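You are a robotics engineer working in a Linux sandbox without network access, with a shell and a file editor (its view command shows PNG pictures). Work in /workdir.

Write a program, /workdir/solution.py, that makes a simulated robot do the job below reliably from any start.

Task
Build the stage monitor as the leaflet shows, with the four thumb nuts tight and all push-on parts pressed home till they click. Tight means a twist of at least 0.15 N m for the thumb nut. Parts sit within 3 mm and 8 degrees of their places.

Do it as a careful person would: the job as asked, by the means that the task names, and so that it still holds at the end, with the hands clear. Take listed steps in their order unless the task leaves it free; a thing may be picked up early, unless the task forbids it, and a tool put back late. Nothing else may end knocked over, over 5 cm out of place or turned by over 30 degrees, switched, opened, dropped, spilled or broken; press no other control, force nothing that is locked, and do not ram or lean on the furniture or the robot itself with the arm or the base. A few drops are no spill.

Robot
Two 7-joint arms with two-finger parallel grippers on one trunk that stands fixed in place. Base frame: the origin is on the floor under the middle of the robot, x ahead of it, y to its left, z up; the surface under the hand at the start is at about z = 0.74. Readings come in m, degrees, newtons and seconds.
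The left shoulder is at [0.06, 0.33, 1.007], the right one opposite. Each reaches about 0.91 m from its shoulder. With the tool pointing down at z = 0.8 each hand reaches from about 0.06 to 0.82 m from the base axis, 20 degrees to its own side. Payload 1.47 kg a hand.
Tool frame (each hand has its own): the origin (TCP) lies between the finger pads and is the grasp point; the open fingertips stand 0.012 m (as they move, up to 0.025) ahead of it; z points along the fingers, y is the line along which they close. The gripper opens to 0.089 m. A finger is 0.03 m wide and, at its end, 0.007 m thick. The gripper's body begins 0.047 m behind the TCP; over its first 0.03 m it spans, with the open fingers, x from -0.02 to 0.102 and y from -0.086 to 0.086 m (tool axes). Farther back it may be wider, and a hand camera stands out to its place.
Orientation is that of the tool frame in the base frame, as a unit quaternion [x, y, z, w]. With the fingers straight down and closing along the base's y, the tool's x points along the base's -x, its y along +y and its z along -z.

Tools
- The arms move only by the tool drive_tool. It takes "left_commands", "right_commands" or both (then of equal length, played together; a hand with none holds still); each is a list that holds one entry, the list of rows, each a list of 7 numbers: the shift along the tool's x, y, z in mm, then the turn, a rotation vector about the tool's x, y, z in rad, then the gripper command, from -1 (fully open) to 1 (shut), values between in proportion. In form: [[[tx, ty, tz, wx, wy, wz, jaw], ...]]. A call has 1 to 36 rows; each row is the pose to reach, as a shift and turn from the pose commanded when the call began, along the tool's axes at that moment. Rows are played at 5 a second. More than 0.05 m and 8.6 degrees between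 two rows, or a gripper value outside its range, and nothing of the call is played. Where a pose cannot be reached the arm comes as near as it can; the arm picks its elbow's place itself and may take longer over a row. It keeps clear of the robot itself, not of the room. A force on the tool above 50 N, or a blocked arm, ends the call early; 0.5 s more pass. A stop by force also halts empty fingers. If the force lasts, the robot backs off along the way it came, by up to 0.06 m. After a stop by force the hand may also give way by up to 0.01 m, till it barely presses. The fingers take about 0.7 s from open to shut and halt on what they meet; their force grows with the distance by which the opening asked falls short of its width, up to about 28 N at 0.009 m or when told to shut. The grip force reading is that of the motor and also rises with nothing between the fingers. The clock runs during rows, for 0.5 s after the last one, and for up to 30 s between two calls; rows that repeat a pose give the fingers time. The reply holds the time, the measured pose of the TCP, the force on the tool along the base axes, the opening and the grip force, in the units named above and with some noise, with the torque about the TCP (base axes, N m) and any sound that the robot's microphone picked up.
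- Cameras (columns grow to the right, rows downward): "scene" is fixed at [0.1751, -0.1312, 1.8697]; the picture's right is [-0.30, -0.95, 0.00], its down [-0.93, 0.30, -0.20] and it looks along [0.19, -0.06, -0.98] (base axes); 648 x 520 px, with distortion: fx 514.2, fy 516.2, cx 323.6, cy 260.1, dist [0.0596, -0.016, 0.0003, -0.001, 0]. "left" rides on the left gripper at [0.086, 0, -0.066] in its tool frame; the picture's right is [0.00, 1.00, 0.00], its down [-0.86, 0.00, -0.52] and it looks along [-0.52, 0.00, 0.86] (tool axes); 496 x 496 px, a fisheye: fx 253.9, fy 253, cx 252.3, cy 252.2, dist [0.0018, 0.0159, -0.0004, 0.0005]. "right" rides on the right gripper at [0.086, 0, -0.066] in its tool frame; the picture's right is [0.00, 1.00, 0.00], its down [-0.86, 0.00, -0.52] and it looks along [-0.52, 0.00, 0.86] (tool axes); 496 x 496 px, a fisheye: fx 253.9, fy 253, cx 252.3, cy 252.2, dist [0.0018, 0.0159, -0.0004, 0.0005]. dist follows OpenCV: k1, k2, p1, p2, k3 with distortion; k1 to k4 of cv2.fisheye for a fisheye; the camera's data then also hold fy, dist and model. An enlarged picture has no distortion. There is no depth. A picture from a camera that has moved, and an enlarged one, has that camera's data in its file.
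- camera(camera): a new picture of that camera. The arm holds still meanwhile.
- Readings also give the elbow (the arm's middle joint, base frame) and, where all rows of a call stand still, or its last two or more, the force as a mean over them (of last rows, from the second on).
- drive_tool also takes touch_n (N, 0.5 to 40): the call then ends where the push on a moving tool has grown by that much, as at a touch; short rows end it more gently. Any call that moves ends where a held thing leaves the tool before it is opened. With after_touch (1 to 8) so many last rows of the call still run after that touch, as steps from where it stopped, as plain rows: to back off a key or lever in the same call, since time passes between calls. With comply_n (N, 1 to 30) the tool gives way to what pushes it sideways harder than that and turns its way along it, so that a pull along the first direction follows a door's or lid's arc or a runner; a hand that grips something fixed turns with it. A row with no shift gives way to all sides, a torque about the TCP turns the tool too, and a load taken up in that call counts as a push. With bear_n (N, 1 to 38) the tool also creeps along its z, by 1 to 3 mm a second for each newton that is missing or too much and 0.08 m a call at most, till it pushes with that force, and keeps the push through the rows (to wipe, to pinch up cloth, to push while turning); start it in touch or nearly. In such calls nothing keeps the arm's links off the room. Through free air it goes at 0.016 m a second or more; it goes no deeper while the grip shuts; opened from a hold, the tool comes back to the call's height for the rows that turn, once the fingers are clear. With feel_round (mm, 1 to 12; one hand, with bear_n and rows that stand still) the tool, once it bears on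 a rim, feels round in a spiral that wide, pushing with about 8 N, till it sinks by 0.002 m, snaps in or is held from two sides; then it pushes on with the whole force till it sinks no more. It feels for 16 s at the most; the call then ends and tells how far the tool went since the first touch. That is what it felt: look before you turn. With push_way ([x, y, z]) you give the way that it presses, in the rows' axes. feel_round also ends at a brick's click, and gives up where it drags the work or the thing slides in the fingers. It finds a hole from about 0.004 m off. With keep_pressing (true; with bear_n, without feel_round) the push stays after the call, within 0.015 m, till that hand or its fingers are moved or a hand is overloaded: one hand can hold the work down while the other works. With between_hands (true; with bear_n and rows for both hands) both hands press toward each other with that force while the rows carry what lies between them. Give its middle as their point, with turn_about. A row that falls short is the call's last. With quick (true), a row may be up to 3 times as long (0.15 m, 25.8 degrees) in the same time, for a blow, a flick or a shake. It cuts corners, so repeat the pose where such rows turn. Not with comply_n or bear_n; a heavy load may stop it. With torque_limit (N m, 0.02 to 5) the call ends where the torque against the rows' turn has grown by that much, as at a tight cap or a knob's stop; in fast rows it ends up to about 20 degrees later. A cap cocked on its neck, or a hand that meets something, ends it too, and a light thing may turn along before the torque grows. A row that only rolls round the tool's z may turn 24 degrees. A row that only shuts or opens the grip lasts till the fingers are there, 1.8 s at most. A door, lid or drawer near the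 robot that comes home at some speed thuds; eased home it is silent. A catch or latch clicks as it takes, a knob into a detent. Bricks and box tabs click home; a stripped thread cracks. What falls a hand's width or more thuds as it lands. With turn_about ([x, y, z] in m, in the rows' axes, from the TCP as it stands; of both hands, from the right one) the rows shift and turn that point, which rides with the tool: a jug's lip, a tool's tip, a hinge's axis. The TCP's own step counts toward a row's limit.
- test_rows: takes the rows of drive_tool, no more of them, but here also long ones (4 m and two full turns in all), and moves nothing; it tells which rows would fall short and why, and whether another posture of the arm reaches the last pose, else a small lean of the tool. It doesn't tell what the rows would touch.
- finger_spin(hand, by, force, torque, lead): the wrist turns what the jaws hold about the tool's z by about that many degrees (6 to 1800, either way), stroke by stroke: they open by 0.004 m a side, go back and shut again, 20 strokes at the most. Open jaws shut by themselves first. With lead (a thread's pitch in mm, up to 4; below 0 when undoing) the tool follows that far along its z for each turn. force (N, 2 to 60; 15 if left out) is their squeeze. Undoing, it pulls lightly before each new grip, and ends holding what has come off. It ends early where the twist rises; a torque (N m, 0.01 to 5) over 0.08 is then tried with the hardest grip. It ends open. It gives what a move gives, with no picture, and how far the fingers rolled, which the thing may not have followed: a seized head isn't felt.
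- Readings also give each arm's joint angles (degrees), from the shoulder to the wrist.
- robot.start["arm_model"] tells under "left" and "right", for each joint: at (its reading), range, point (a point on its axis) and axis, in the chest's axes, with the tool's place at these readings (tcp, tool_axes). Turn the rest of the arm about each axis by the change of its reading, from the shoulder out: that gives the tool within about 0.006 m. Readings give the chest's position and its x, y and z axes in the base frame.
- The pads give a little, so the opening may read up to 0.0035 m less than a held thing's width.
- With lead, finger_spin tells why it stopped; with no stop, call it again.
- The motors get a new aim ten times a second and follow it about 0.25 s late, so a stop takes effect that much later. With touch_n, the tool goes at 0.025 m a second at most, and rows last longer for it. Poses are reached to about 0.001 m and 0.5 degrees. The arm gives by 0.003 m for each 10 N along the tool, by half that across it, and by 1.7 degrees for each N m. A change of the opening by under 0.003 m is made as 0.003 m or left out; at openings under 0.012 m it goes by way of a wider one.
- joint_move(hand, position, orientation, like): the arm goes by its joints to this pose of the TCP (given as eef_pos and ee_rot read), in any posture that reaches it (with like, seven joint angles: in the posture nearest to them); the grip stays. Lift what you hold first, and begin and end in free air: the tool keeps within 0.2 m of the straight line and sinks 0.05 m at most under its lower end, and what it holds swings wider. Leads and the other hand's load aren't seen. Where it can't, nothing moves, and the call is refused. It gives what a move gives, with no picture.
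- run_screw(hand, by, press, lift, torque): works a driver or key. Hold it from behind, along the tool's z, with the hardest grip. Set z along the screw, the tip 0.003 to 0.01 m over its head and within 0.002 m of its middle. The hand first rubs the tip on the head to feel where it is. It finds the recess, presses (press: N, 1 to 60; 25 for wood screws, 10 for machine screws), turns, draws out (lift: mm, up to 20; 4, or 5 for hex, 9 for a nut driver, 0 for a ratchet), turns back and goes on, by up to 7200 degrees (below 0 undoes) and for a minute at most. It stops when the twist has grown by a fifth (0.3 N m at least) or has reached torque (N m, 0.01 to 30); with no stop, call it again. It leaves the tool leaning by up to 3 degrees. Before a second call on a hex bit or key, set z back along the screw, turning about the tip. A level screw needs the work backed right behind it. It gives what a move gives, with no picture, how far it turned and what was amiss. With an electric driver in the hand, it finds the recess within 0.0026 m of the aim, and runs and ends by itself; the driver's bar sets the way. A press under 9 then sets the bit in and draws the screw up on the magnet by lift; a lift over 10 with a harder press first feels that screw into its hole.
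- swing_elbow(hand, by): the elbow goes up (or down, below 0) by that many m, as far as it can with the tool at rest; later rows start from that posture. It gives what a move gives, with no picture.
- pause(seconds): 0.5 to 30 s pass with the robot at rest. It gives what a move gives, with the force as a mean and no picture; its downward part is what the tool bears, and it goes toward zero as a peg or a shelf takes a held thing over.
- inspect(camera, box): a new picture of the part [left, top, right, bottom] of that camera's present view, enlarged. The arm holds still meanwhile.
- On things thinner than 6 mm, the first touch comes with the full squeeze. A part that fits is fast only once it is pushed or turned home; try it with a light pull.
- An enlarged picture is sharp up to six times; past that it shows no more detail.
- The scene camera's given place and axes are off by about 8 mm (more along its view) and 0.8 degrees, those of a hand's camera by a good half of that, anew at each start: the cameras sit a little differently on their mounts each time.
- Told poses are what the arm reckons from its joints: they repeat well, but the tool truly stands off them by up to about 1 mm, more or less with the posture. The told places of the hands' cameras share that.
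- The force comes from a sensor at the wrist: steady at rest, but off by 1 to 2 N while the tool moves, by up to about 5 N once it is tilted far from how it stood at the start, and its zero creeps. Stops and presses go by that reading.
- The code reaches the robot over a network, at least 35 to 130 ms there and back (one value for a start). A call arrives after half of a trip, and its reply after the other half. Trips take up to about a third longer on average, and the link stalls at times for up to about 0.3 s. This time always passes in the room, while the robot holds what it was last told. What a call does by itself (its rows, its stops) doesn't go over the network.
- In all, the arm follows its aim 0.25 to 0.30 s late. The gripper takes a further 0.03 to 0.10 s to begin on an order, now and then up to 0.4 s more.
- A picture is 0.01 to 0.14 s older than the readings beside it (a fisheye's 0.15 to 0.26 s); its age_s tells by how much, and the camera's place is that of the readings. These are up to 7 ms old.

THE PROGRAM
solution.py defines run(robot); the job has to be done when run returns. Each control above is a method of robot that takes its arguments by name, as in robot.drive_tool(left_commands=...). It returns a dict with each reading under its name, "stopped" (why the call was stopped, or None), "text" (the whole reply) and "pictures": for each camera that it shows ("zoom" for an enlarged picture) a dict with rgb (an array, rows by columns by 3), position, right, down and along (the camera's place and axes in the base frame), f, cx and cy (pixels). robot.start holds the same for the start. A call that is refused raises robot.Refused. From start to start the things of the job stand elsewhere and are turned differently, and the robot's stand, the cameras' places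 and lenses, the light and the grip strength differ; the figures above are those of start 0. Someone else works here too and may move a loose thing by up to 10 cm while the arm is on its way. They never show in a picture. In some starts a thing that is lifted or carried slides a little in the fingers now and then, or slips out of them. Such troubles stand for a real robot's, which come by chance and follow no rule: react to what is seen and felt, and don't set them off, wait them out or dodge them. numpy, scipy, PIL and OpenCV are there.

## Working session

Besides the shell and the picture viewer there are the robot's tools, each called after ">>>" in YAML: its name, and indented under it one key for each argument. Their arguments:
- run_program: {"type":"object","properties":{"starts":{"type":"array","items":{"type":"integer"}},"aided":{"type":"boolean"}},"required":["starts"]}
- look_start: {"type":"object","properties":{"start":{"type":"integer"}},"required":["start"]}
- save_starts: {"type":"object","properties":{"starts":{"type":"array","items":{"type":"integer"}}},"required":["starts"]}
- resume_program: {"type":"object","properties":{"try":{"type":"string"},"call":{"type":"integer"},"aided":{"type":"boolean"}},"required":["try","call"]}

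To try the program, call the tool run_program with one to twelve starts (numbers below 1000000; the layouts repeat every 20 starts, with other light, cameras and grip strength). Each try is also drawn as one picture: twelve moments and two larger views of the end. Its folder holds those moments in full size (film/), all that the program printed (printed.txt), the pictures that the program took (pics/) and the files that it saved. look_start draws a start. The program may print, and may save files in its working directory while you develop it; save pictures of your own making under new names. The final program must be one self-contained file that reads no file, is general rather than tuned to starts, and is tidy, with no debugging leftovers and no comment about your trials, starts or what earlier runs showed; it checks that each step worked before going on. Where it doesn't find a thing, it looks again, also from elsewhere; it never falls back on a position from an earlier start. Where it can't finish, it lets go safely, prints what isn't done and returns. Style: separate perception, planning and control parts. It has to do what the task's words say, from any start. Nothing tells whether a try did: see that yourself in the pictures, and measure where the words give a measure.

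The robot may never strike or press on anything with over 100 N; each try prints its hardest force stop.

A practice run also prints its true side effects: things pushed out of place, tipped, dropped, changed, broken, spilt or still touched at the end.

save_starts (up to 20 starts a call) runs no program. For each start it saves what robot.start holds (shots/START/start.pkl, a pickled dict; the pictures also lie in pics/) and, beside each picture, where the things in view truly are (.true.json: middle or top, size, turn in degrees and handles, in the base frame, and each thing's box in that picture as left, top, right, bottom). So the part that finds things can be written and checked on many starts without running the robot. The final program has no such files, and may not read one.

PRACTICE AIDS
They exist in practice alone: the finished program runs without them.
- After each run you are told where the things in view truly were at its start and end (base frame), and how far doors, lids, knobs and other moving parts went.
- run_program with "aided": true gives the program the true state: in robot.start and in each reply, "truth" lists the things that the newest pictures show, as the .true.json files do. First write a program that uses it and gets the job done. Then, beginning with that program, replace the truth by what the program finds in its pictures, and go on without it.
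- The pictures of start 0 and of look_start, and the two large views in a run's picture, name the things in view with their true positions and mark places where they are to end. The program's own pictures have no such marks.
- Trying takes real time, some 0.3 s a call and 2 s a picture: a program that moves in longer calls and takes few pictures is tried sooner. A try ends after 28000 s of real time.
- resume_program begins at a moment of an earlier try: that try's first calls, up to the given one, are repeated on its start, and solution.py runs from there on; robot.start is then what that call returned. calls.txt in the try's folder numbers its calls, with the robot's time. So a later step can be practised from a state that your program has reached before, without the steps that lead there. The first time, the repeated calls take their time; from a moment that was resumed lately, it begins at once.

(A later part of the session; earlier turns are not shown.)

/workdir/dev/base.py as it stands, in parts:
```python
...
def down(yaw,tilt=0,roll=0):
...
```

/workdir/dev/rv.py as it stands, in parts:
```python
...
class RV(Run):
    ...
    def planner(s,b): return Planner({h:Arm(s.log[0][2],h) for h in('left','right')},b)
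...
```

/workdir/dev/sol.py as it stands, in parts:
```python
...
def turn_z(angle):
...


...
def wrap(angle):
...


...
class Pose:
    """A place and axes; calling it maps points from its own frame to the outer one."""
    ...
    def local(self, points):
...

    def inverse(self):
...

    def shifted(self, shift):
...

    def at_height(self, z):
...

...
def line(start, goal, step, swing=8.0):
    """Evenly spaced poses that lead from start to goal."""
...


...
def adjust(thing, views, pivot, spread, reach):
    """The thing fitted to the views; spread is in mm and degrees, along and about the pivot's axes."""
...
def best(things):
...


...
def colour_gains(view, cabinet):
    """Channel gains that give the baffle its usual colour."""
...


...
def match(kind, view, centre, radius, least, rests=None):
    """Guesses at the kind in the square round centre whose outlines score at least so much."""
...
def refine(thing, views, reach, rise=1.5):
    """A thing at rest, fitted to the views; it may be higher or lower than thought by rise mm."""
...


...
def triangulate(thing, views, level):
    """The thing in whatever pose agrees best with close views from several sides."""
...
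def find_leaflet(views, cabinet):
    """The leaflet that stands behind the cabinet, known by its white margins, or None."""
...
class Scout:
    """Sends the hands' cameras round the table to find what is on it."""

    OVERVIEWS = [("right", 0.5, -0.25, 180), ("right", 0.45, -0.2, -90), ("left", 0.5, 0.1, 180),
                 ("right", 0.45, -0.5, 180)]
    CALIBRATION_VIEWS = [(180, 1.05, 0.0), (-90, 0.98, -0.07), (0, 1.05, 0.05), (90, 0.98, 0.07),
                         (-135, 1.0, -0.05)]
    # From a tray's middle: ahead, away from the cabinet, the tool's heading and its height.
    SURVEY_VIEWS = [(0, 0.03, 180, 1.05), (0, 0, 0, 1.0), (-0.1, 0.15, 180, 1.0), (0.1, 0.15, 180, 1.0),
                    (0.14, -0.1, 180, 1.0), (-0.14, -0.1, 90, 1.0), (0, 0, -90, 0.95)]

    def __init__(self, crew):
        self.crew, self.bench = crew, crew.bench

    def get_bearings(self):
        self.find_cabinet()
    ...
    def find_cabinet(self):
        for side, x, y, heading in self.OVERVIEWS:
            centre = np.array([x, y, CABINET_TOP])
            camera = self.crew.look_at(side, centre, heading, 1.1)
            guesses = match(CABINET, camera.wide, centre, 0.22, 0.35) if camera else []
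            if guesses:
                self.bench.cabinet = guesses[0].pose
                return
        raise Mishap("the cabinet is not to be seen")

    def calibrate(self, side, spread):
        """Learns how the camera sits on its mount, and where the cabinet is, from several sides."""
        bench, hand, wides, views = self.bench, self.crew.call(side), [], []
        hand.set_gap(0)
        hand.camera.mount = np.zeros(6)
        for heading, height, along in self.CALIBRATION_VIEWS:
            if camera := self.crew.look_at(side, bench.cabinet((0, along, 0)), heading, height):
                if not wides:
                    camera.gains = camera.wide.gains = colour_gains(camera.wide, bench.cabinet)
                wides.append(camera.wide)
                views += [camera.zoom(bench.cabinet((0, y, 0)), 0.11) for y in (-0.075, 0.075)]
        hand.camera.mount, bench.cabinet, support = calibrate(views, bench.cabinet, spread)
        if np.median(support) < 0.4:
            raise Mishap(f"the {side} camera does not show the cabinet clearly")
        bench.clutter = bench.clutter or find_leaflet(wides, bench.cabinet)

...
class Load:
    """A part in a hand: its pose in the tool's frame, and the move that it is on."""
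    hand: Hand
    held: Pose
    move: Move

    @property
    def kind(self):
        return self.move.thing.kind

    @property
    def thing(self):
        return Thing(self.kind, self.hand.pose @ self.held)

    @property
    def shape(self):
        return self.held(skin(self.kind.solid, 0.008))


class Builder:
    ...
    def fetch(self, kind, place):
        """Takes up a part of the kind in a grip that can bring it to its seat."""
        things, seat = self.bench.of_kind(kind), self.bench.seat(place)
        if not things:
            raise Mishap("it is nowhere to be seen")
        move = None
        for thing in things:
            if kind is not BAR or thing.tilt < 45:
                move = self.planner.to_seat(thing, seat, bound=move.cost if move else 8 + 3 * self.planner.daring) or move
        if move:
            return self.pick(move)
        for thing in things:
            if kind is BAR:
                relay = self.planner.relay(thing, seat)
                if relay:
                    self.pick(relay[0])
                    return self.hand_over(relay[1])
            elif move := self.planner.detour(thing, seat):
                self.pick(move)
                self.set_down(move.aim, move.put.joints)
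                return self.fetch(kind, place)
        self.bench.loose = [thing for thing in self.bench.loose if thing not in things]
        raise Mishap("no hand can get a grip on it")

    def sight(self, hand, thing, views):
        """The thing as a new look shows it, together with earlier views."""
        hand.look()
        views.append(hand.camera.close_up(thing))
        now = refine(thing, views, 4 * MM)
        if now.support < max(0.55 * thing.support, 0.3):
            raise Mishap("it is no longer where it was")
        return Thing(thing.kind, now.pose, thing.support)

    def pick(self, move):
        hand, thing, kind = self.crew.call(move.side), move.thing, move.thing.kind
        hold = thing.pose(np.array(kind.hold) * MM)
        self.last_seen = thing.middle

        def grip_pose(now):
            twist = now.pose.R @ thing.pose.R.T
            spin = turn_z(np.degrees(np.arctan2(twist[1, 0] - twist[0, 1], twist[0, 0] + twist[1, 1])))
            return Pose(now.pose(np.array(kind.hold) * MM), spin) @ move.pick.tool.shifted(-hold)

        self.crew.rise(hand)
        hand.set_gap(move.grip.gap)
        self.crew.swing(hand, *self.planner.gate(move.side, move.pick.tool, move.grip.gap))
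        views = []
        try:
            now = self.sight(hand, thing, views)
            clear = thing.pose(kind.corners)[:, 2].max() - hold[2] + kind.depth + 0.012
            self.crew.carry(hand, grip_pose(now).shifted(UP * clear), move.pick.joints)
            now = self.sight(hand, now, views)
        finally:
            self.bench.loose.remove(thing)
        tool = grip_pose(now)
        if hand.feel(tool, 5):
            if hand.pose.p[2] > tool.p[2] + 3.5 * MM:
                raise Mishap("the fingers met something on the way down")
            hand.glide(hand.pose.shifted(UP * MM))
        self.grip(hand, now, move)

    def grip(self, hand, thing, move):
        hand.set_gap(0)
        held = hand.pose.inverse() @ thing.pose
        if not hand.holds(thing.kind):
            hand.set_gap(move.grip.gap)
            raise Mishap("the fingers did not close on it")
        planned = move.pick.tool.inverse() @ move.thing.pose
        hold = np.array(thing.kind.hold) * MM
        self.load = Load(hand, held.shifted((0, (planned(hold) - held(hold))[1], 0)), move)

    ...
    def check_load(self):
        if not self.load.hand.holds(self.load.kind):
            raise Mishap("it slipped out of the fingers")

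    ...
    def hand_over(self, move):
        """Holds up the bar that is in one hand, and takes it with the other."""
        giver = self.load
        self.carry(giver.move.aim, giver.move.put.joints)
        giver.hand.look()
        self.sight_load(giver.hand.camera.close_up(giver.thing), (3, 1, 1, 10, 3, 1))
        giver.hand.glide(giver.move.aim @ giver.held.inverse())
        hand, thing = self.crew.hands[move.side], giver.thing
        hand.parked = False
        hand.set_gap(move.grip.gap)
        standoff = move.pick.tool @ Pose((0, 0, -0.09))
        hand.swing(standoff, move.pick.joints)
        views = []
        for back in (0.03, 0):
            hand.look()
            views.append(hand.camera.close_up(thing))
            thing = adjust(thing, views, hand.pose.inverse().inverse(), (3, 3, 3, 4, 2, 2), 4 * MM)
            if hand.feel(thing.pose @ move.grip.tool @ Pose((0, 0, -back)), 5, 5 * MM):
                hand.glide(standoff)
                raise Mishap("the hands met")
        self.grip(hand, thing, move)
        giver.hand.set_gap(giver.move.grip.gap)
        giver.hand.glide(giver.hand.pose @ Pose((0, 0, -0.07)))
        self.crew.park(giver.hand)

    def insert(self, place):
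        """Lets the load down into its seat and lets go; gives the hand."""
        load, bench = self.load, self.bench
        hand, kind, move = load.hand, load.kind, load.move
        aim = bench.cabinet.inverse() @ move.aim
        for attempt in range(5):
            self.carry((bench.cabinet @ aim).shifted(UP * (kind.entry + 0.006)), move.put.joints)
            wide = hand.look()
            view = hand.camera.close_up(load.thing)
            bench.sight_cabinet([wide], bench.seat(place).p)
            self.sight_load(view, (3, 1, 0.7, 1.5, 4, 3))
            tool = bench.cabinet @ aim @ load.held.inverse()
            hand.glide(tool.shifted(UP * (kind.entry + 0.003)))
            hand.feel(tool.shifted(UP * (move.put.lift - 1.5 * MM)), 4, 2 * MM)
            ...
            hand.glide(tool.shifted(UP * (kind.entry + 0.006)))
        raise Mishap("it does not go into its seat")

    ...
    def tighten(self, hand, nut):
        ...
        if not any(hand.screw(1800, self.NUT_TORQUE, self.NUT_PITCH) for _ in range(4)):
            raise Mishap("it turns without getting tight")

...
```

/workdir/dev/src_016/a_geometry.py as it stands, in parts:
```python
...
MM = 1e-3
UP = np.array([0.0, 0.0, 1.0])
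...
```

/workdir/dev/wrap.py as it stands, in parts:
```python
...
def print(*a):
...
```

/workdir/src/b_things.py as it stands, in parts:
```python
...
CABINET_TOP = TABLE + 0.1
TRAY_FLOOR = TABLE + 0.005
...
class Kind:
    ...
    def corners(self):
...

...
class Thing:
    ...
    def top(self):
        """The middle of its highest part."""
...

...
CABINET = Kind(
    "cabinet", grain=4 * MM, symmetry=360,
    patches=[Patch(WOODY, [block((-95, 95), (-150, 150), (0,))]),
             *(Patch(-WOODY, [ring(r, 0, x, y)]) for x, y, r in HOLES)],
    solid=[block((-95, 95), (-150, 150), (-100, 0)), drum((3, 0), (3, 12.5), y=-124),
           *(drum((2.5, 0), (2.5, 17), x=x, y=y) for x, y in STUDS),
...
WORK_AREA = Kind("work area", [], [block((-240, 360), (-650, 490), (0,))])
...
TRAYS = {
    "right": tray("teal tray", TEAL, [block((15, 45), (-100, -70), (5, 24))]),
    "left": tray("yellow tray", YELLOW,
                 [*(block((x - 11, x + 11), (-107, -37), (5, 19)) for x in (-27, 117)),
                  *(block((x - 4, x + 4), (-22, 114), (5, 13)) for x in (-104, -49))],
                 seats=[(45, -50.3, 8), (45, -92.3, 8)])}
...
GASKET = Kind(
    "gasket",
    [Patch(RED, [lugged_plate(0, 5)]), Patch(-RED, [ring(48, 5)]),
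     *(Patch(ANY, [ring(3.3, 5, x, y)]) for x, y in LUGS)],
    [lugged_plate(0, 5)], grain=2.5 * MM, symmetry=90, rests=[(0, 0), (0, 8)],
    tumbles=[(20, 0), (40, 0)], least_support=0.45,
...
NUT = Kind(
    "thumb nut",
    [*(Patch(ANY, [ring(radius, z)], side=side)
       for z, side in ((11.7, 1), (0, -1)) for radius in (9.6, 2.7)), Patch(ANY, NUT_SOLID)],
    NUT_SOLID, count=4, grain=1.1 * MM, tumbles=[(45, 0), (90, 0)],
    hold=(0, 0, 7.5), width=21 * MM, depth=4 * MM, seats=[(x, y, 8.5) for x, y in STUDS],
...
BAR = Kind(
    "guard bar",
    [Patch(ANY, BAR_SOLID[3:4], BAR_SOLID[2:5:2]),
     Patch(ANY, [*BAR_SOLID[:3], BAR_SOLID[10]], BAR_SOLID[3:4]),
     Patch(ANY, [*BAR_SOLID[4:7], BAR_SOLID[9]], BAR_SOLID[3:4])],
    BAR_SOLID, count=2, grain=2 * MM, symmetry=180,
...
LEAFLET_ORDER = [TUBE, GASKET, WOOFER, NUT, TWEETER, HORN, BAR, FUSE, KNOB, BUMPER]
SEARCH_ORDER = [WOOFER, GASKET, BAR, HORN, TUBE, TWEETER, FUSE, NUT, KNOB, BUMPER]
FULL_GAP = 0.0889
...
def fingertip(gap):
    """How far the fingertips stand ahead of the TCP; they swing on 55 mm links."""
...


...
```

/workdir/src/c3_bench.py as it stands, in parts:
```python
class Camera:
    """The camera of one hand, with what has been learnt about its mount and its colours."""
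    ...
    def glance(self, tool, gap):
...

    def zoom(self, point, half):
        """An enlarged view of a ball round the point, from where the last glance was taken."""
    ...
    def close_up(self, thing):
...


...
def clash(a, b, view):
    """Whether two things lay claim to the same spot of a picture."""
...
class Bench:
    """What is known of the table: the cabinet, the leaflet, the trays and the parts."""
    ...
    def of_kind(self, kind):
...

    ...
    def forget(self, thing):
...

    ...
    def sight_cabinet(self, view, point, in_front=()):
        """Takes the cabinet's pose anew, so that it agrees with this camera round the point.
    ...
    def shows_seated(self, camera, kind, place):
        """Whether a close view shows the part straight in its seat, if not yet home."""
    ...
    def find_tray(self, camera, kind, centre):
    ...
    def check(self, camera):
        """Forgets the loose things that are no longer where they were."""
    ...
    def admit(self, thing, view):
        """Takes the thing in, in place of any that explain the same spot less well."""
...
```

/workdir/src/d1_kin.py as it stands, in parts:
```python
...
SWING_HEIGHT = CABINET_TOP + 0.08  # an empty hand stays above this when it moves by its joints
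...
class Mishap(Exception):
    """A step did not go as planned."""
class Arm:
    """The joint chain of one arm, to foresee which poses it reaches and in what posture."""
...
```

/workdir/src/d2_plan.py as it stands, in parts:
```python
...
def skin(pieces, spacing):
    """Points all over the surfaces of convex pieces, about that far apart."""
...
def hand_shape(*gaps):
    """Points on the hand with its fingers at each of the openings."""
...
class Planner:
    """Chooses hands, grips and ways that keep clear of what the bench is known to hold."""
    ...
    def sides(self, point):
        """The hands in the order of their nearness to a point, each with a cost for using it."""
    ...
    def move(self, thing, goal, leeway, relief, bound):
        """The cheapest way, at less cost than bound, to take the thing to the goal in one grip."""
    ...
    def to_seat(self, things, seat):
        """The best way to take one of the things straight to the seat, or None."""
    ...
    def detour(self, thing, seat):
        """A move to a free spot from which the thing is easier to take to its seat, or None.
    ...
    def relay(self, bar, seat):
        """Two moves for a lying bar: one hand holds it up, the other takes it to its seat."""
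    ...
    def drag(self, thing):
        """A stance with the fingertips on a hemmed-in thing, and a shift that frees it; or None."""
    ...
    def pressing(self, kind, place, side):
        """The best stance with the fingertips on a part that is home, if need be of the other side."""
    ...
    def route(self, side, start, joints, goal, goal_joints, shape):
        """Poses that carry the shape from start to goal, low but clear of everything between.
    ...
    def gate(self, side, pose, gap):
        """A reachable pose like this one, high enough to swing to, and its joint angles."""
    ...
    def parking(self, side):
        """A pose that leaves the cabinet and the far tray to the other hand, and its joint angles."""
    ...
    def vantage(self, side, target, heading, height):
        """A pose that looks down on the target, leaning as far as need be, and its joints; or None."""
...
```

```bash
cd /workdir; cat > src/e_hand.py <<'EOF'
# ======================================================================================
# Control
# ======================================================================================

class Hand:
    """Moves one arm and its gripper, and keeps their latest readings."""

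    def __init__(self, robot, side):
        self.robot, self.side = robot, side
        self.arm, self.camera = Arm(robot.start, side), Camera(robot, side)
        self.jaw, self.clicks, self.parked = -1.0, 0, False
        self.read(robot.start)
        self.aim = self.pose  # the pose that was last commanded

    def read(self, reply):
        self.pose = Pose(reply[f"{self.side}_eef_pos"],
                         Rotation.from_quat(reply[f"{self.side}_ee_rot"]).as_matrix())
        self.joints = np.array(reply[f"{self.side}_joint angles"])
        self.gap = reply[f"{self.side}_finger_gap"]
        self.clicks += sum(text.count("snap") for text in reply["text"].splitlines()
                           if text.startswith("heard"))

    def order(self, control, aim, **arguments):
        """Calls a control that leads to aim, if that is known; tells why it stopped early, if so."""
        try:
            reply = getattr(self.robot, control)(**arguments)
        except self.robot.Refused as refusal:
            raise Mishap(f"the {self.side} arm refused a move: {refusal}") from refusal
        self.read(reply)
        stopped = reply["stopped"] or ("out of reach" if "out of reach" in reply["text"] else "")
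        self.aim = self.pose if stopped or aim is None else aim
        return stopped

    def drive(self, poses, **options):
        """Goes through the poses; tells why it stopped early, if so."""
        for first in range(0, len(poses), 36):
            batch = poses[first:first + 36]
            steps = [self.aim.inverse() @ pose for pose in batch]
            rows = [[*(step.p / MM).tolist(), *Rotation.from_matrix(step.R).as_rotvec().tolist(),
                     self.jaw] for step in steps]
            if stopped := self.order("drive_tool", None if "bear_n" in options else batch[-1],
                                     **{f"{self.side}_commands": [rows]}, **options):
                return stopped
        return ""

    def expect(self, stopped, *reasons):
        """Tells whether a move stopped early for one of the reasons; any other is a mishap."""
        if stopped and not any(reason in stopped for reason in reasons):
            raise Mishap(f"the {self.side} hand's move ended early: {stopped}")
        return bool(stopped)

    def follow(self, poses):
        """Goes through the poses in free air and comes to rest."""
        self.expect(self.drive([*poses, poses[-1]]))
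        if np.linalg.norm(self.pose.p - poses[-1].p) > 6 * MM:
            self.aim = self.pose
            raise Mishap(f"the {self.side} hand fell short of its aim")

    def glide(self, goal, step=0.03):
        self.follow(line(self.aim, goal, step))

    def swing(self, goal, joints):
        self.expect(self.order("joint_move", goal, hand=self.side, like=joints.tolist(),
                               position=goal.p.tolist(),
                               orientation=Rotation.from_matrix(goal.R).as_quat().tolist()))

    def feel(self, goal, force, step=3 * MM):
        """Moves toward the goal till it is there or pushes with the force; tells if it touched."""
        stopped = self.drive([*line(self.aim, goal, step), goal], touch_n=force)
        return self.expect(stopped, "changed by as much", "passed its limit")

    def feel_round(self, force, radius):
        """Bears down and circles till the load drops into its hole."""
        self.drive([self.aim] * 3, bear_n=force, feel_round=radius / MM,
                   push_way=(-UP @ self.aim.R).tolist())

    def push_down(self, force):
        """Pushes slowly up to the force or, with None, up to the arm's own limit of 50 N."""
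        poses = [self.aim.shifted(-UP * depth) for depth in np.linspace(0, 0.045, 36)]
        stopped = self.drive(poses, **({"touch_n": force} if force else {}))
        self.expect(stopped, "changed by as much", "passed its limit", "blocked")

    def set_gap(self, gap):
        self.jaw = float(np.clip(1 - 2 * gap / FULL_GAP, -1, 1))
        self.drive([self.aim] * 2)

    def holds(self, kind):
        return self.jaw == 1 and abs(self.gap - kind.width + MM) < 3.5 * MM

    def screw(self, torque, pitch):
        """Turns what is between the fingers clockwise for a while; tells if the torque was reached."""
        stopped = self.order("finger_spin", None, hand=self.side, by=1800, force=15, torque=torque,
                             lead=pitch)
        self.jaw = float(np.clip(1 - 2 * self.gap / FULL_GAP, -1, 1))
        return self.expect(stopped, "torque asked")

    def look(self):
        self.order("pause", self.aim, seconds=0.5)
        return self.camera.glance(self.pose, self.gap)

    @property
    def shape(self):
        return hand_shape(round(self.gap, 3))

    @property
    def is_low(self):
        return self.pose(self.shape)[:, 2].min() < SWING_HEIGHT - 0.01


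class Crew:
    """Both hands; moves them about the bench, one at a time."""

    def __init__(self, robot, bench):
        self.bench = bench
        self.hands = {side: Hand(robot, side) for side in TRAYS}
        self.planner = Planner({side: hand.arm for side, hand in self.hands.items()}, bench)
        self.working = self.hands["right"]

    @property
    def clicks(self):
        return sum(hand.clicks for hand in self.hands.values())

    def call(self, side):
        """The hand of that side, with the other one out of its way."""
        for hand in self.hands.values():
            if hand.side != side and not hand.parked:
                self.swing(hand, *self.planner.parking(hand.side))
                hand.parked = True
        self.working = self.hands[side]
        self.working.parked = False
        return self.working

    def carry(self, hand, goal, joints, load=()):
        """Goes to the goal over whatever is in the way; load holds points of what the hand holds."""
        shape = np.vstack([hand.shape, np.reshape(load, (-1, 3))])
        hand.follow(self.planner.route(hand.side, hand.aim, hand.joints, goal, joints, shape))

    def lower(self, hand, goal, joints, load=()):
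        """Like carry, but feels its way down at the end; tells whether it touched something."""
        self.carry(hand, goal.shifted(UP * 0.03), joints, load)
        return hand.feel(goal, 8, 5 * MM)

    def rise(self, hand):
        if hand.is_low:
            self.carry(hand, *self.planner.gate(hand.side, hand.aim, round(hand.gap, 3)))

    def back_off(self, hand):
        """Draws a hand gently out of what it has met: upward, or else back along its fingers."""
        for way in (UP, -hand.pose.axis):
            if not hand.is_low or not hand.feel(hand.pose.shifted(way * 0.04), 15, 5 * MM):
                return

    def swing(self, hand, goal, joints):
        self.rise(hand)
        hand.swing(goal, joints)

    def approach(self, stance, gap):
        """Brings the empty hand well above the stance, with that opening."""
        hand = self.call(stance.side)
        self.rise(hand)
        hand.set_gap(gap)
        hand.swing(*self.planner.gate(stance.side, stance.tool, gap))
        return hand

    def look_at(self, target, heading, height, side=None):
        """A camera after a look down on the target, or None if no arm can get there."""
        for side in [side] if side else self.planner.sides(target):
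            if vantage := self.planner.vantage(side, target, heading, height):
                hand = self.call(side)
                self.swing(hand, *vantage)
                hand.look()
                return hand.camera
        return None

    def look_round(self, target, count):
        """Yields a camera after each of so many close looks at the target from different sides."""
        cameras = (self.look_at(target, heading, max(target[2] + 0.15, 0.955))
                   for heading in (180, 60, -60, 120, -120, 0))
        return itertools.islice(filter(None, cameras), count)


EOF
cat > src/f_scout.py <<'EOF'
# ======================================================================================
# The job
# ======================================================================================

class Scout:
    """Sends the hands' cameras round the table to find what is on it."""

    # In the base frame: x, y, the tool's heading and the hand.
    OVERVIEWS = [(0.5, -0.25, 180, "right"), (0.45, -0.2, -90, "right"), (0.5, 0.1, 180, "left"),
                 (0.45, -0.5, 180, "right")]
    # Over the cabinet: the way along it, the tool's heading and its height.
    CALIBRATION_VIEWS = [(0, 180, 1.05), (-0.07, -90, 0.98), (0.05, 0, 1.05), (0.07, 90, 0.98),
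                         (-0.05, -135, 1.0)]
    # From a tray's middle: ahead, away from the cabinet, the tool's heading and its height.
    TRAY_VIEWS = [(0, 0.03, 180, 1.05), (0, 0, 0, 1.0), (-0.1, 0.15, 180, 1.0), (0.1, 0.15, 180, 1.0),
                  (0.14, -0.1, 180, 1.0), (-0.14, -0.1, 90, 1.0), (0, 0, -90, 0.96)]
    # From the cabinet's middle: ahead, to the left and the tool's heading.
    CABINET_VIEWS = [(0, 0, 180), (0, 0, 0), (-0.15, -0.07, 180), (-0.15, 0.07, 180),
                     (0.15, -0.05, -90), (0.15, 0.05, 90)]

    def __init__(self, crew):
        self.crew, self.bench = crew, crew.bench
        self.calibrated = set()

    def get_bearings(self):
        """Finds the cabinet, calibrates both cameras on it, and finds the trays and the parts."""
        for side in TRAYS:
            if side not in self.calibrated:
                if not self.calibrated:
                    self.find_cabinet()
                self.calibrate(side)
                self.survey_tray(side, self.TRAY_VIEWS[0], thorough=False)
        self.find(SEARCH_ORDER)

    def find_cabinet(self):
        bench, known = self.bench, self.bench.cabinet
        for x, y, heading, side in self.OVERVIEWS:
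            centre = np.array([x, y, CABINET_TOP])
            camera = self.crew.look_at(centre, heading, 1.1, side)
            guesses = match(CABINET, camera.wide, centre, 0.22, 0.2 if bench.built else 0.35) if camera else []
            for guess in guesses[:3]:
                bench.cabinet = guess.pose
                if not self.calibrated:
                    bench.area = Thing(WORK_AREA, guess.pose)
                    return
                if (abs(wrap(guess.pose.heading - known.heading)) < 60
                        and bench.sight_cabinet(camera.wide, guess.pose.p)):
                    return
                bench.cabinet = known
        raise Mishap("the cabinet is not to be seen")

    def calibrate(self, side):
        """Learns how the camera sits on its mount, and where the cabinet is, from several sides."""
        bench, hand, wides, views = self.bench, self.crew.call(side), [], []
        hand.set_gap(0)
        hand.camera.mount = np.zeros(6)
        for along, heading, height in self.CALIBRATION_VIEWS:
            if camera := self.crew.look_at(bench.cabinet((0, along, 0)), heading, height, side):
                if not wides:
                    camera.gains = camera.wide.gains = colour_gains(camera.wide, bench.cabinet)
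                wides.append(camera.wide)
                views += [camera.zoom(bench.cabinet((0, y, 0)), 0.11) for y in (-0.075, 0.075)]
        mount, cabinet, support = calibrate(views, bench.cabinet, 2 * MM if self.calibrated else 10 * MM)
        if np.median(support) < 0.4:
            self.calibrated.clear()
            raise Mishap(f"the {side} camera does not show the cabinet clearly")
        hand.camera.mount, bench.cabinet = mount, cabinet
        bench.leaflet = bench.leaflet or find_leaflet(wides, cabinet)
        self.calibrated.add(side)

    def find(self, kinds, near=None):
        """Looks round till no part of these kinds is missing, in the likeliest places first."""
        def missing(side=None):
            return any(self.bench.missing(kind) for kind in kinds if side in (None, kind.side))

        for heading in (180, 0):
            if near is not None and missing():
                level = self.bench.level(near)
                self.survey(np.r_[near[:2], level], heading, level + 0.25)
        views = self.TRAY_VIEWS if near is not None else [*self.TRAY_VIEWS[1:], self.TRAY_VIEWS[0]]
        skipped = []
        for side, view in itertools.product(TRAYS, views):
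            if missing(side):
                self.survey_tray(side, view)
            else:
                skipped.append((side, view))
        for x, y, heading in self.CABINET_VIEWS:
            if missing():
                target = self.bench.cabinet((x, y, 0))
                self.survey(np.r_[target[:2], self.bench.level(target)], heading, 1.05)
        for side, view in skipped:
            if missing():
                self.survey_tray(side, view)
        self.bench.phantoms.clear()

    def survey_tray(self, side, view, thorough=True):
        bench, outward = self.bench, 1 if side == "left" else -1
        ahead, away, heading, height = view
        tray = bench.trays.get(TRAYS[side])
        middle = tray.pose.p if tray else bench.area.pose((0, 0.3 * outward, 0))
        target = np.array([middle[0] + ahead, middle[1] + away * outward, TRAY_FLOOR])
        if camera := self.crew.look_at(target, heading, height, side):
            if tray is None or view is self.TRAY_VIEWS[0]:
                bench.find_tray(camera, TRAYS[side], middle)
            self.search(camera, target, thorough)

    def survey(self, target, heading, height):
        if camera := self.crew.look_at(target, heading, height):
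            self.search(camera, target, thorough=True)

    def search(self, camera, target, thorough):
        """Searches the camera's view round the target for what is missing.

        A thorough search also takes in the cabinet's top, fallen things and the other side's kinds.
        """
        bench, centres = self.bench, [np.r_[target[:2], TRAY_FLOOR]]
        if thorough and np.linalg.norm((target - bench.cabinet.p)[:2]) < 0.25:
            centres.append(bench.cabinet.at_height(CABINET_TOP).p)
        bench.check(camera)
        for kind, centre in itertools.product(SEARCH_ORDER, centres):
            if kind.side == camera.side or thorough and len(self.calibrated) > 1:
                bench.search(camera, kind, centre, thorough)
        doubts, bench.doubts, wide = bench.doubts, [], camera.wide
        for doubt in sorted(doubts, key=lambda doubt: -doubt.support):
            if bench.missing(doubt.kind) and not any(clash(doubt, thing, wide) for thing in bench.loose):
                self.study(doubt, wide)

    def study(self, doubt, wide):
        """Takes in a thing that one view suggests, if close looks from three sides bear it out."""
        views = [camera.close_up(doubt) for camera in self.crew.look_round(doubt.middle, 3)]
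        thing = triangulate(doubt, views, self.bench.level(doubt.middle)) if views else doubt
        if thing.support > thing.kind.least_support:
            self.bench.admit(thing, wide)
        else:
            self.bench.phantoms.append(replace(doubt, support=0))

    def confirm(self, kind, place):
        """Whether a look from one side or another shows the part in its seat."""
        for _ in range(2):
            sighted = False
            for camera in self.crew.look_round(self.bench.seat(place).p, 3):
                sighted |= self.bench.sight_cabinet(camera.wide, self.bench.seat(place).p)
                if self.bench.shows_seated(camera, kind, place):
                    return True
            if sighted:
                break
            self.find_cabinet()
        return False


EOF
cat > src/g_job.py <<'EOF'
@dataclass
class Load:
    """A part in a hand: its pose in the tool's frame, and the move that it is on."""
    hand: Hand
    held: Pose
    move: Move

    @property
    def kind(self):
        return self.move.thing.kind

    @property
    def thing(self):
        return Thing(self.kind, self.hand.pose @ self.held)

    @property
    def shape(self):
        return self.held(skin(self.kind.solid, 0.008))


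class Carrier:
    """Takes loose parts up and puts them down, in their seats or elsewhere."""

    def __init__(self, crew, scout):
        self.crew, self.scout, self.bench, self.planner = crew, scout, crew.bench, crew.planner
        self.load, self.last_seen = None, None

    def fetch(self, kind, place):
        """Takes up a part of the kind in a grip that can bring it to its seat."""
        for _ in range(5):
            self.scout.find([kind], self.last_seen)
            things, seat = self.bench.of_kind(kind), self.bench.seat(place)
            if not things:
                raise Mishap("it is nowhere to be seen")
            if move := self.planner.to_seat(things, seat):
                return self.pick(move)
            for thing in things if kind is BAR else ():
                if moves := self.planner.relay(thing, seat):
                    self.pick(moves[0])
                    return self.hand_over(moves[1])
            self.rearrange(things, seat)
        raise Mishap("it still lies awkwardly")

    def rearrange(self, things, seat):
        """Lays one of the things so that it is easier to take."""
        for thing in things:
            if move := self.planner.detour(thing, seat):
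                self.pick(move)
                return self.set_down(move.aim, move.put.joints)
        for thing in things:
            if drag := self.planner.drag(thing):
                return self.draw_out(thing, *drag)
        self.last_seen = things[0].middle
        self.bench.forget(things[0])
        raise Mishap("no hand can get a grip on it")

    def sight(self, hand, thing, views):
        """The thing as a new look shows it, together with earlier views."""
        hand.look()
        views.append(hand.camera.close_up(thing))
        now = refine(thing, views, 4 * MM)
        if now.support < max(0.55 * thing.support, 0.3):
            raise Mishap("it is no longer where it was")
        return Thing(thing.kind, now.pose, thing.support)

    def close_in(self, thing, stance, gap, point):
        """Brings the hand just above its stance at a point of a loose thing, which it takes over.

        Gives the hand, the thing as it has seen it, and the tool's pose that follows from that.
        """
        def tool_for(now):
            twist = now.pose.R @ thing.pose.R.T
            spin = turn_z(np.degrees(np.arctan2(twist[1, 0] - twist[0, 1], twist[0, 0] + twist[1, 1])))
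            return Pose(now.pose(thing.pose.local(point)), spin) @ stance.tool.shifted(-point)

        self.last_seen, views = thing.middle, []
        hand = self.crew.approach(stance, gap)
        try:
            now = self.sight(hand, thing, views)
            clear = thing.top[2] - point[2] + thing.kind.depth + 0.012
            if self.crew.lower(hand, tool_for(now).shifted(UP * clear), stance.joints):
                raise Mishap("the hand met something on the way down")
            now = self.sight(hand, now, views)
        finally:
            self.bench.forget(thing)
        return hand, now, tool_for(now)

    def pick(self, move):
        hold = move.thing.pose(np.array(move.thing.kind.hold) * MM)
        hand, thing, tool = self.close_in(move.thing, move.pick, move.grip.gap, hold)
        if hand.feel(tool, 5):
            if hand.pose.p[2] > tool.p[2] + 3.5 * MM:
                raise Mishap("the fingers met something on the way down")
            hand.glide(hand.pose.shifted(UP * MM))
        self.grip(hand, thing, move)

    def draw_out(self, thing, stance, shift):
        """Sets the shut fingertips lightly on a thing and slides it along."""
        hand, thing, tool = self.close_in(thing, stance, 0, thing.top)
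        if not hand.feel(tool.shifted(-UP * 4 * MM), 3, 1.5 * MM):
            raise Mishap("the fingertips missed it")
        hand.glide(hand.pose.shifted(-UP * 2 * MM))
        hand.feel(hand.aim.shifted(shift), 15)
        self.last_seen = thing.middle + shift
        hand.glide(hand.pose.shifted(UP * 0.01))

    def grip(self, hand, thing, move):
        hand.set_gap(0)
        if not hand.holds(thing.kind):
            hand.set_gap(move.grip.gap)
            raise Mishap("the fingers did not close on it")
        held, planned = hand.pose.inverse() @ thing.pose, move.pick.tool.inverse() @ move.thing.pose
        hold = np.array(thing.kind.hold) * MM
        self.load = Load(hand, held.shifted((0, (planned(hold) - held(hold))[1], 0)), move)

    def lower(self, pose, joints):
        """Takes the load to that pose; tells whether it touched something on the way down."""
        load = self.load
        touched = self.crew.lower(load.hand, pose @ load.held.inverse(), joints, load.shape)
        self.check_load()
        return touched

    def check_load(self):
        if not self.load.hand.holds(self.load.kind):
            raise Mishap("it slipped out of the fingers")

    def sight_load(self, spread):
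        """Takes anew how the load sits in the fingers, from where the hand has just looked."""
        load, thing = self.load, self.load.thing
        view = load.hand.camera.close_up(thing)
        pivot = load.hand.pose @ Pose((0, 0, fingertip(load.kind.width) - load.kind.depth))
        now = adjust(thing, [view], pivot, spread, 3 * MM)
        if now.support < 0.5:
            slid = best(adjust(Thing(load.kind, thing.pose.shifted(-UP * slide * MM)), [view], pivot,
                               np.multiply(spread, 2), 5 * MM) for slide in (0, 3, 6))
            now = slid if slid.support > now.support + 0.1 else now
        if now.support < 0.3:
            raise Mishap("it has shifted in the fingers")
        load.held = load.hand.pose.inverse() @ now.pose

    def let_go(self):
        load, self.load = self.load, None
        self.last_seen = load.thing.middle
        load.hand.set_gap(load.move.grip.gap)

    def set_down(self, pose, joints):
        """Lays the load down at that pose, or on whatever it meets above it."""
        if not self.lower(pose.shifted(UP * 0.012), joints):
            self.load.hand.feel(self.load.hand.aim.shifted(-UP * 0.016), 4)
        self.let_go()

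    def put_back(self):
        """Empties the hand: a part that it still holds goes back to where it lay."""
        if self.load and not self.load.hand.holds(self.load.kind):
            self.let_go()
        if load := self.load:
            pose, joints = load.move.thing.pose, load.move.pick.joints
            if pose.p[2] > SWING_HEIGHT:
                pose, joints = self.planner.spare_place(load.hand.side, load.thing, load.held)
            self.crew.call(load.hand.side)
            self.set_down(pose, joints)

    def hand_over(self, move):
        """Holds up the bar that is in one hand, and takes it with the other."""
        giver, hand = self.load, self.crew.hands[move.pick.side]
        self.crew.carry(giver.hand, giver.move.put.tool, giver.move.put.joints, giver.shape)
        self.check_load()
        giver.hand.look()
        self.sight_load((3, 1, 1, 10, 3, 1))
        giver.hand.glide(giver.move.aim @ giver.held.inverse())
        standoff, thing, views = move.pick.tool @ Pose((0, 0, -0.09)), giver.thing, []
        hand.parked = False
        hand.set_gap(move.grip.gap)
        hand.swing(standoff, move.pick.joints)
        try:
            for back in (0.03, 0):
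                hand.look()
                views.append(hand.camera.close_up(thing))
                thing = adjust(thing, views, move.pick.tool, (3, 3, 3, 4, 2, 2), 4 * MM)
                if hand.feel(thing.pose @ move.grip.tool @ Pose((0, 0, -back)), 5, 5 * MM):
                    raise Mishap("the taking hand met something")
            self.grip(hand, thing, move)
        except Mishap:
            hand.glide(standoff)
            raise
        giver.hand.set_gap(giver.move.grip.gap)
        giver.hand.glide(giver.hand.aim @ Pose((0, 0, -0.07)))
        self.crew.call(hand.side)

    def insert(self, place):
        """Lets the load down into its seat and lets go."""
        load, bench = self.load, self.bench
        hand, kind, put = load.hand, load.kind, load.move.put
        aim = bench.cabinet.inverse() @ load.move.aim
        for attempt in range(5):
            if self.lower((bench.cabinet @ aim).shifted(UP * (kind.entry + 0.006)), put.joints):
                hand.glide(hand.pose.shifted(UP * 0.01))
            if not bench.sight_cabinet(hand.look(), bench.seat(place).p, [load.thing]):
                raise Mishap("the cabinet is not where it was")
            self.sight_load((2, 1, 1, 1.5, 4, 3))
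            tool = bench.cabinet @ aim @ load.held.inverse()
            enough = tool.p[2] + min(max(put.lift, kind.proud) + (2.5 + attempt) * MM, kind.play)
            hand.glide(tool.shifted(UP * (kind.entry + 0.003)))
            hand.feel(tool.shifted(UP * (put.lift - 1.5 * MM)), 4, 2 * MM)
            if hand.pose.p[2] > enough and (attempt or kind is not GASKET):
                hand.feel_round(8, 3 * MM)
            self.check_load()
            if hand.pose.p[2] < enough:
                return self.let_go()
            hand.glide(hand.pose.at_height(tool.p[2] + kind.entry + 0.006))
        raise Mishap("it does not go into its seat")


class Builder:
    """Works through the leaflet: has each part put in its seat, fastens it and checks it."""

    TRIES = 9
    NUT_TORQUE, NUT_PITCH = 0.22, 0.8  # N m, and mm a turn
    PUSHES = (22, 38, None)  # N

    def __init__(self, robot):
        self.bench = Bench()
        self.crew = Crew(robot, self.bench)
        self.scout, self.planner = Scout(self.crew), self.crew.planner
        self.carrier = Carrier(self.crew, self.scout)
        self.to_do = [(kind, place) for kind in LEAFLET_ORDER for place in kind.seats]
        self.clicks_before = 0

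    def build(self):
        if not self.persist("looking round", self.scout.get_bearings):
            return
        for step in list(self.to_do):
            if self.persist(step[0].name, self.fit, *step):
                self.to_do.remove(step)
            elif step not in self.bench.built:
                return

    def persist(self, name, task, *step):
        """Tries a task, each time a little differently, till it works; tells whether it did."""
        for attempt in range(self.TRIES):
            self.planner.daring = 0.5 * attempt
            try:
                if attempt:
                    self.recover(step)
                task(*step)
                return True
            except Mishap as mishap:
                print(f"{name}: {mishap}")
        return False

    def recover(self, step):
        """Frees the hands after a mishap, and finds out whether the step's part is in its seat."""
        self.carrier.put_back()
        self.crew.back_off(self.crew.working)
        if step in self.bench.built and not self.scout.confirm(*step):
            self.bench.built.remove(step)
        elif self.bench.cabinet_lost:
            self.scout.find_cabinet()

    def fit(self, kind, place):
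        if (kind, place) not in self.bench.built:
            self.carrier.fetch(kind, place)
            self.clicks_before = self.crew.clicks
            self.carrier.insert(place)
            self.bench.built.append((kind, place))
        if kind.press_gap is not None:
            self.fasten(kind, place)
        self.crew.rise(self.crew.working)
        self.examine(kind, place)

    def examine(self, kind, place):
        hand = self.crew.working
        if not (self.bench.sight_cabinet(hand.look(), self.bench.seat(place).p)
                and self.bench.shows_seated(hand.camera, kind, place)):
            raise Mishap("it is not to be seen in its seat")

    def fasten(self, kind, place):
        """Screws or presses home the part that stands in its seat, and gauges it by touch."""
        stance, seat = self.planner.pressing(kind, place, self.crew.working.side), self.bench.seat(place)
        hand = self.crew.approach(stance, kind.press_gap)
        self.examine(kind, place)
        home = stance.tool.shifted(self.bench.seat(place).p - seat.p)
        self.crew.carry(hand, home.shifted(UP * (kind.play + 0.01)), stance.joints)
        proud = self.gauge(hand, home)
        if kind is NUT:
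            self.tighten(hand, home.shifted(UP * proud))
        else:
            self.press(hand, kind)
        hand.glide(hand.pose.at_height(home.p[2] + proud + 5 * MM))
        hand.set_gap(kind.press_gap)
        proud = self.gauge(hand, home)
        if kind.clicks and self.crew.clicks == self.clicks_before:
            raise Mishap("it did not click")
        if proud > 3 * MM:
            raise Mishap(f"it stands {proud / MM:.0f} mm too high")

    def gauge(self, hand, home):
        """How far above the pose home the fingertips touch what is under them."""
        if not hand.feel(hand.aim.at_height(home.p[2] - 5 * MM), 4, 2 * MM):
            raise Mishap("the fingertips do not find it")
        return hand.pose.p[2] - home.p[2]

    def press(self, hand, kind):
        """Pushes harder and harder till the part has clicked."""
        for force in self.PUSHES:
            hand.push_down(force)
            if self.crew.clicks > self.clicks_before or not kind.clicks:
                return

    def tighten(self, hand, top):
        """Runs a nut down and tightens it; at top the shut fingertips touch it."""
        hand.glide(top.shifted(UP * 5 * MM))
        hand.set_gap(NUT.width + 0.01)
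        tool = top.shifted(-UP * (NUT.corners[:, 2].max() - NUT.hold[2] * MM + NUT.depth))
        if hand.feel(tool, 5) and hand.pose.p[2] > tool.p[2] + 3 * MM:
            raise Mishap("the fingers do not get round it")
        if not any(hand.screw(self.NUT_TORQUE, self.NUT_PITCH) for _ in range(4)):
            raise Mishap("it turns without getting tight")

    def stand_clear(self):
        for hand in self.crew.hands.values():
            self.crew.rise(hand)


def run(robot):
    builder = Builder(robot)
    builder.build()
    builder.persist("letting go", builder.stand_clear)
    for kind, place in builder.to_do:
        state = "in its seat but not shown to be fast" if (kind, place) in builder.bench.built else "not fitted"
        print(f"Not done: the {kind.name} at {place[:2]} mm on the cabinet is {state}.")
EOF
```

```text
(no output)
```

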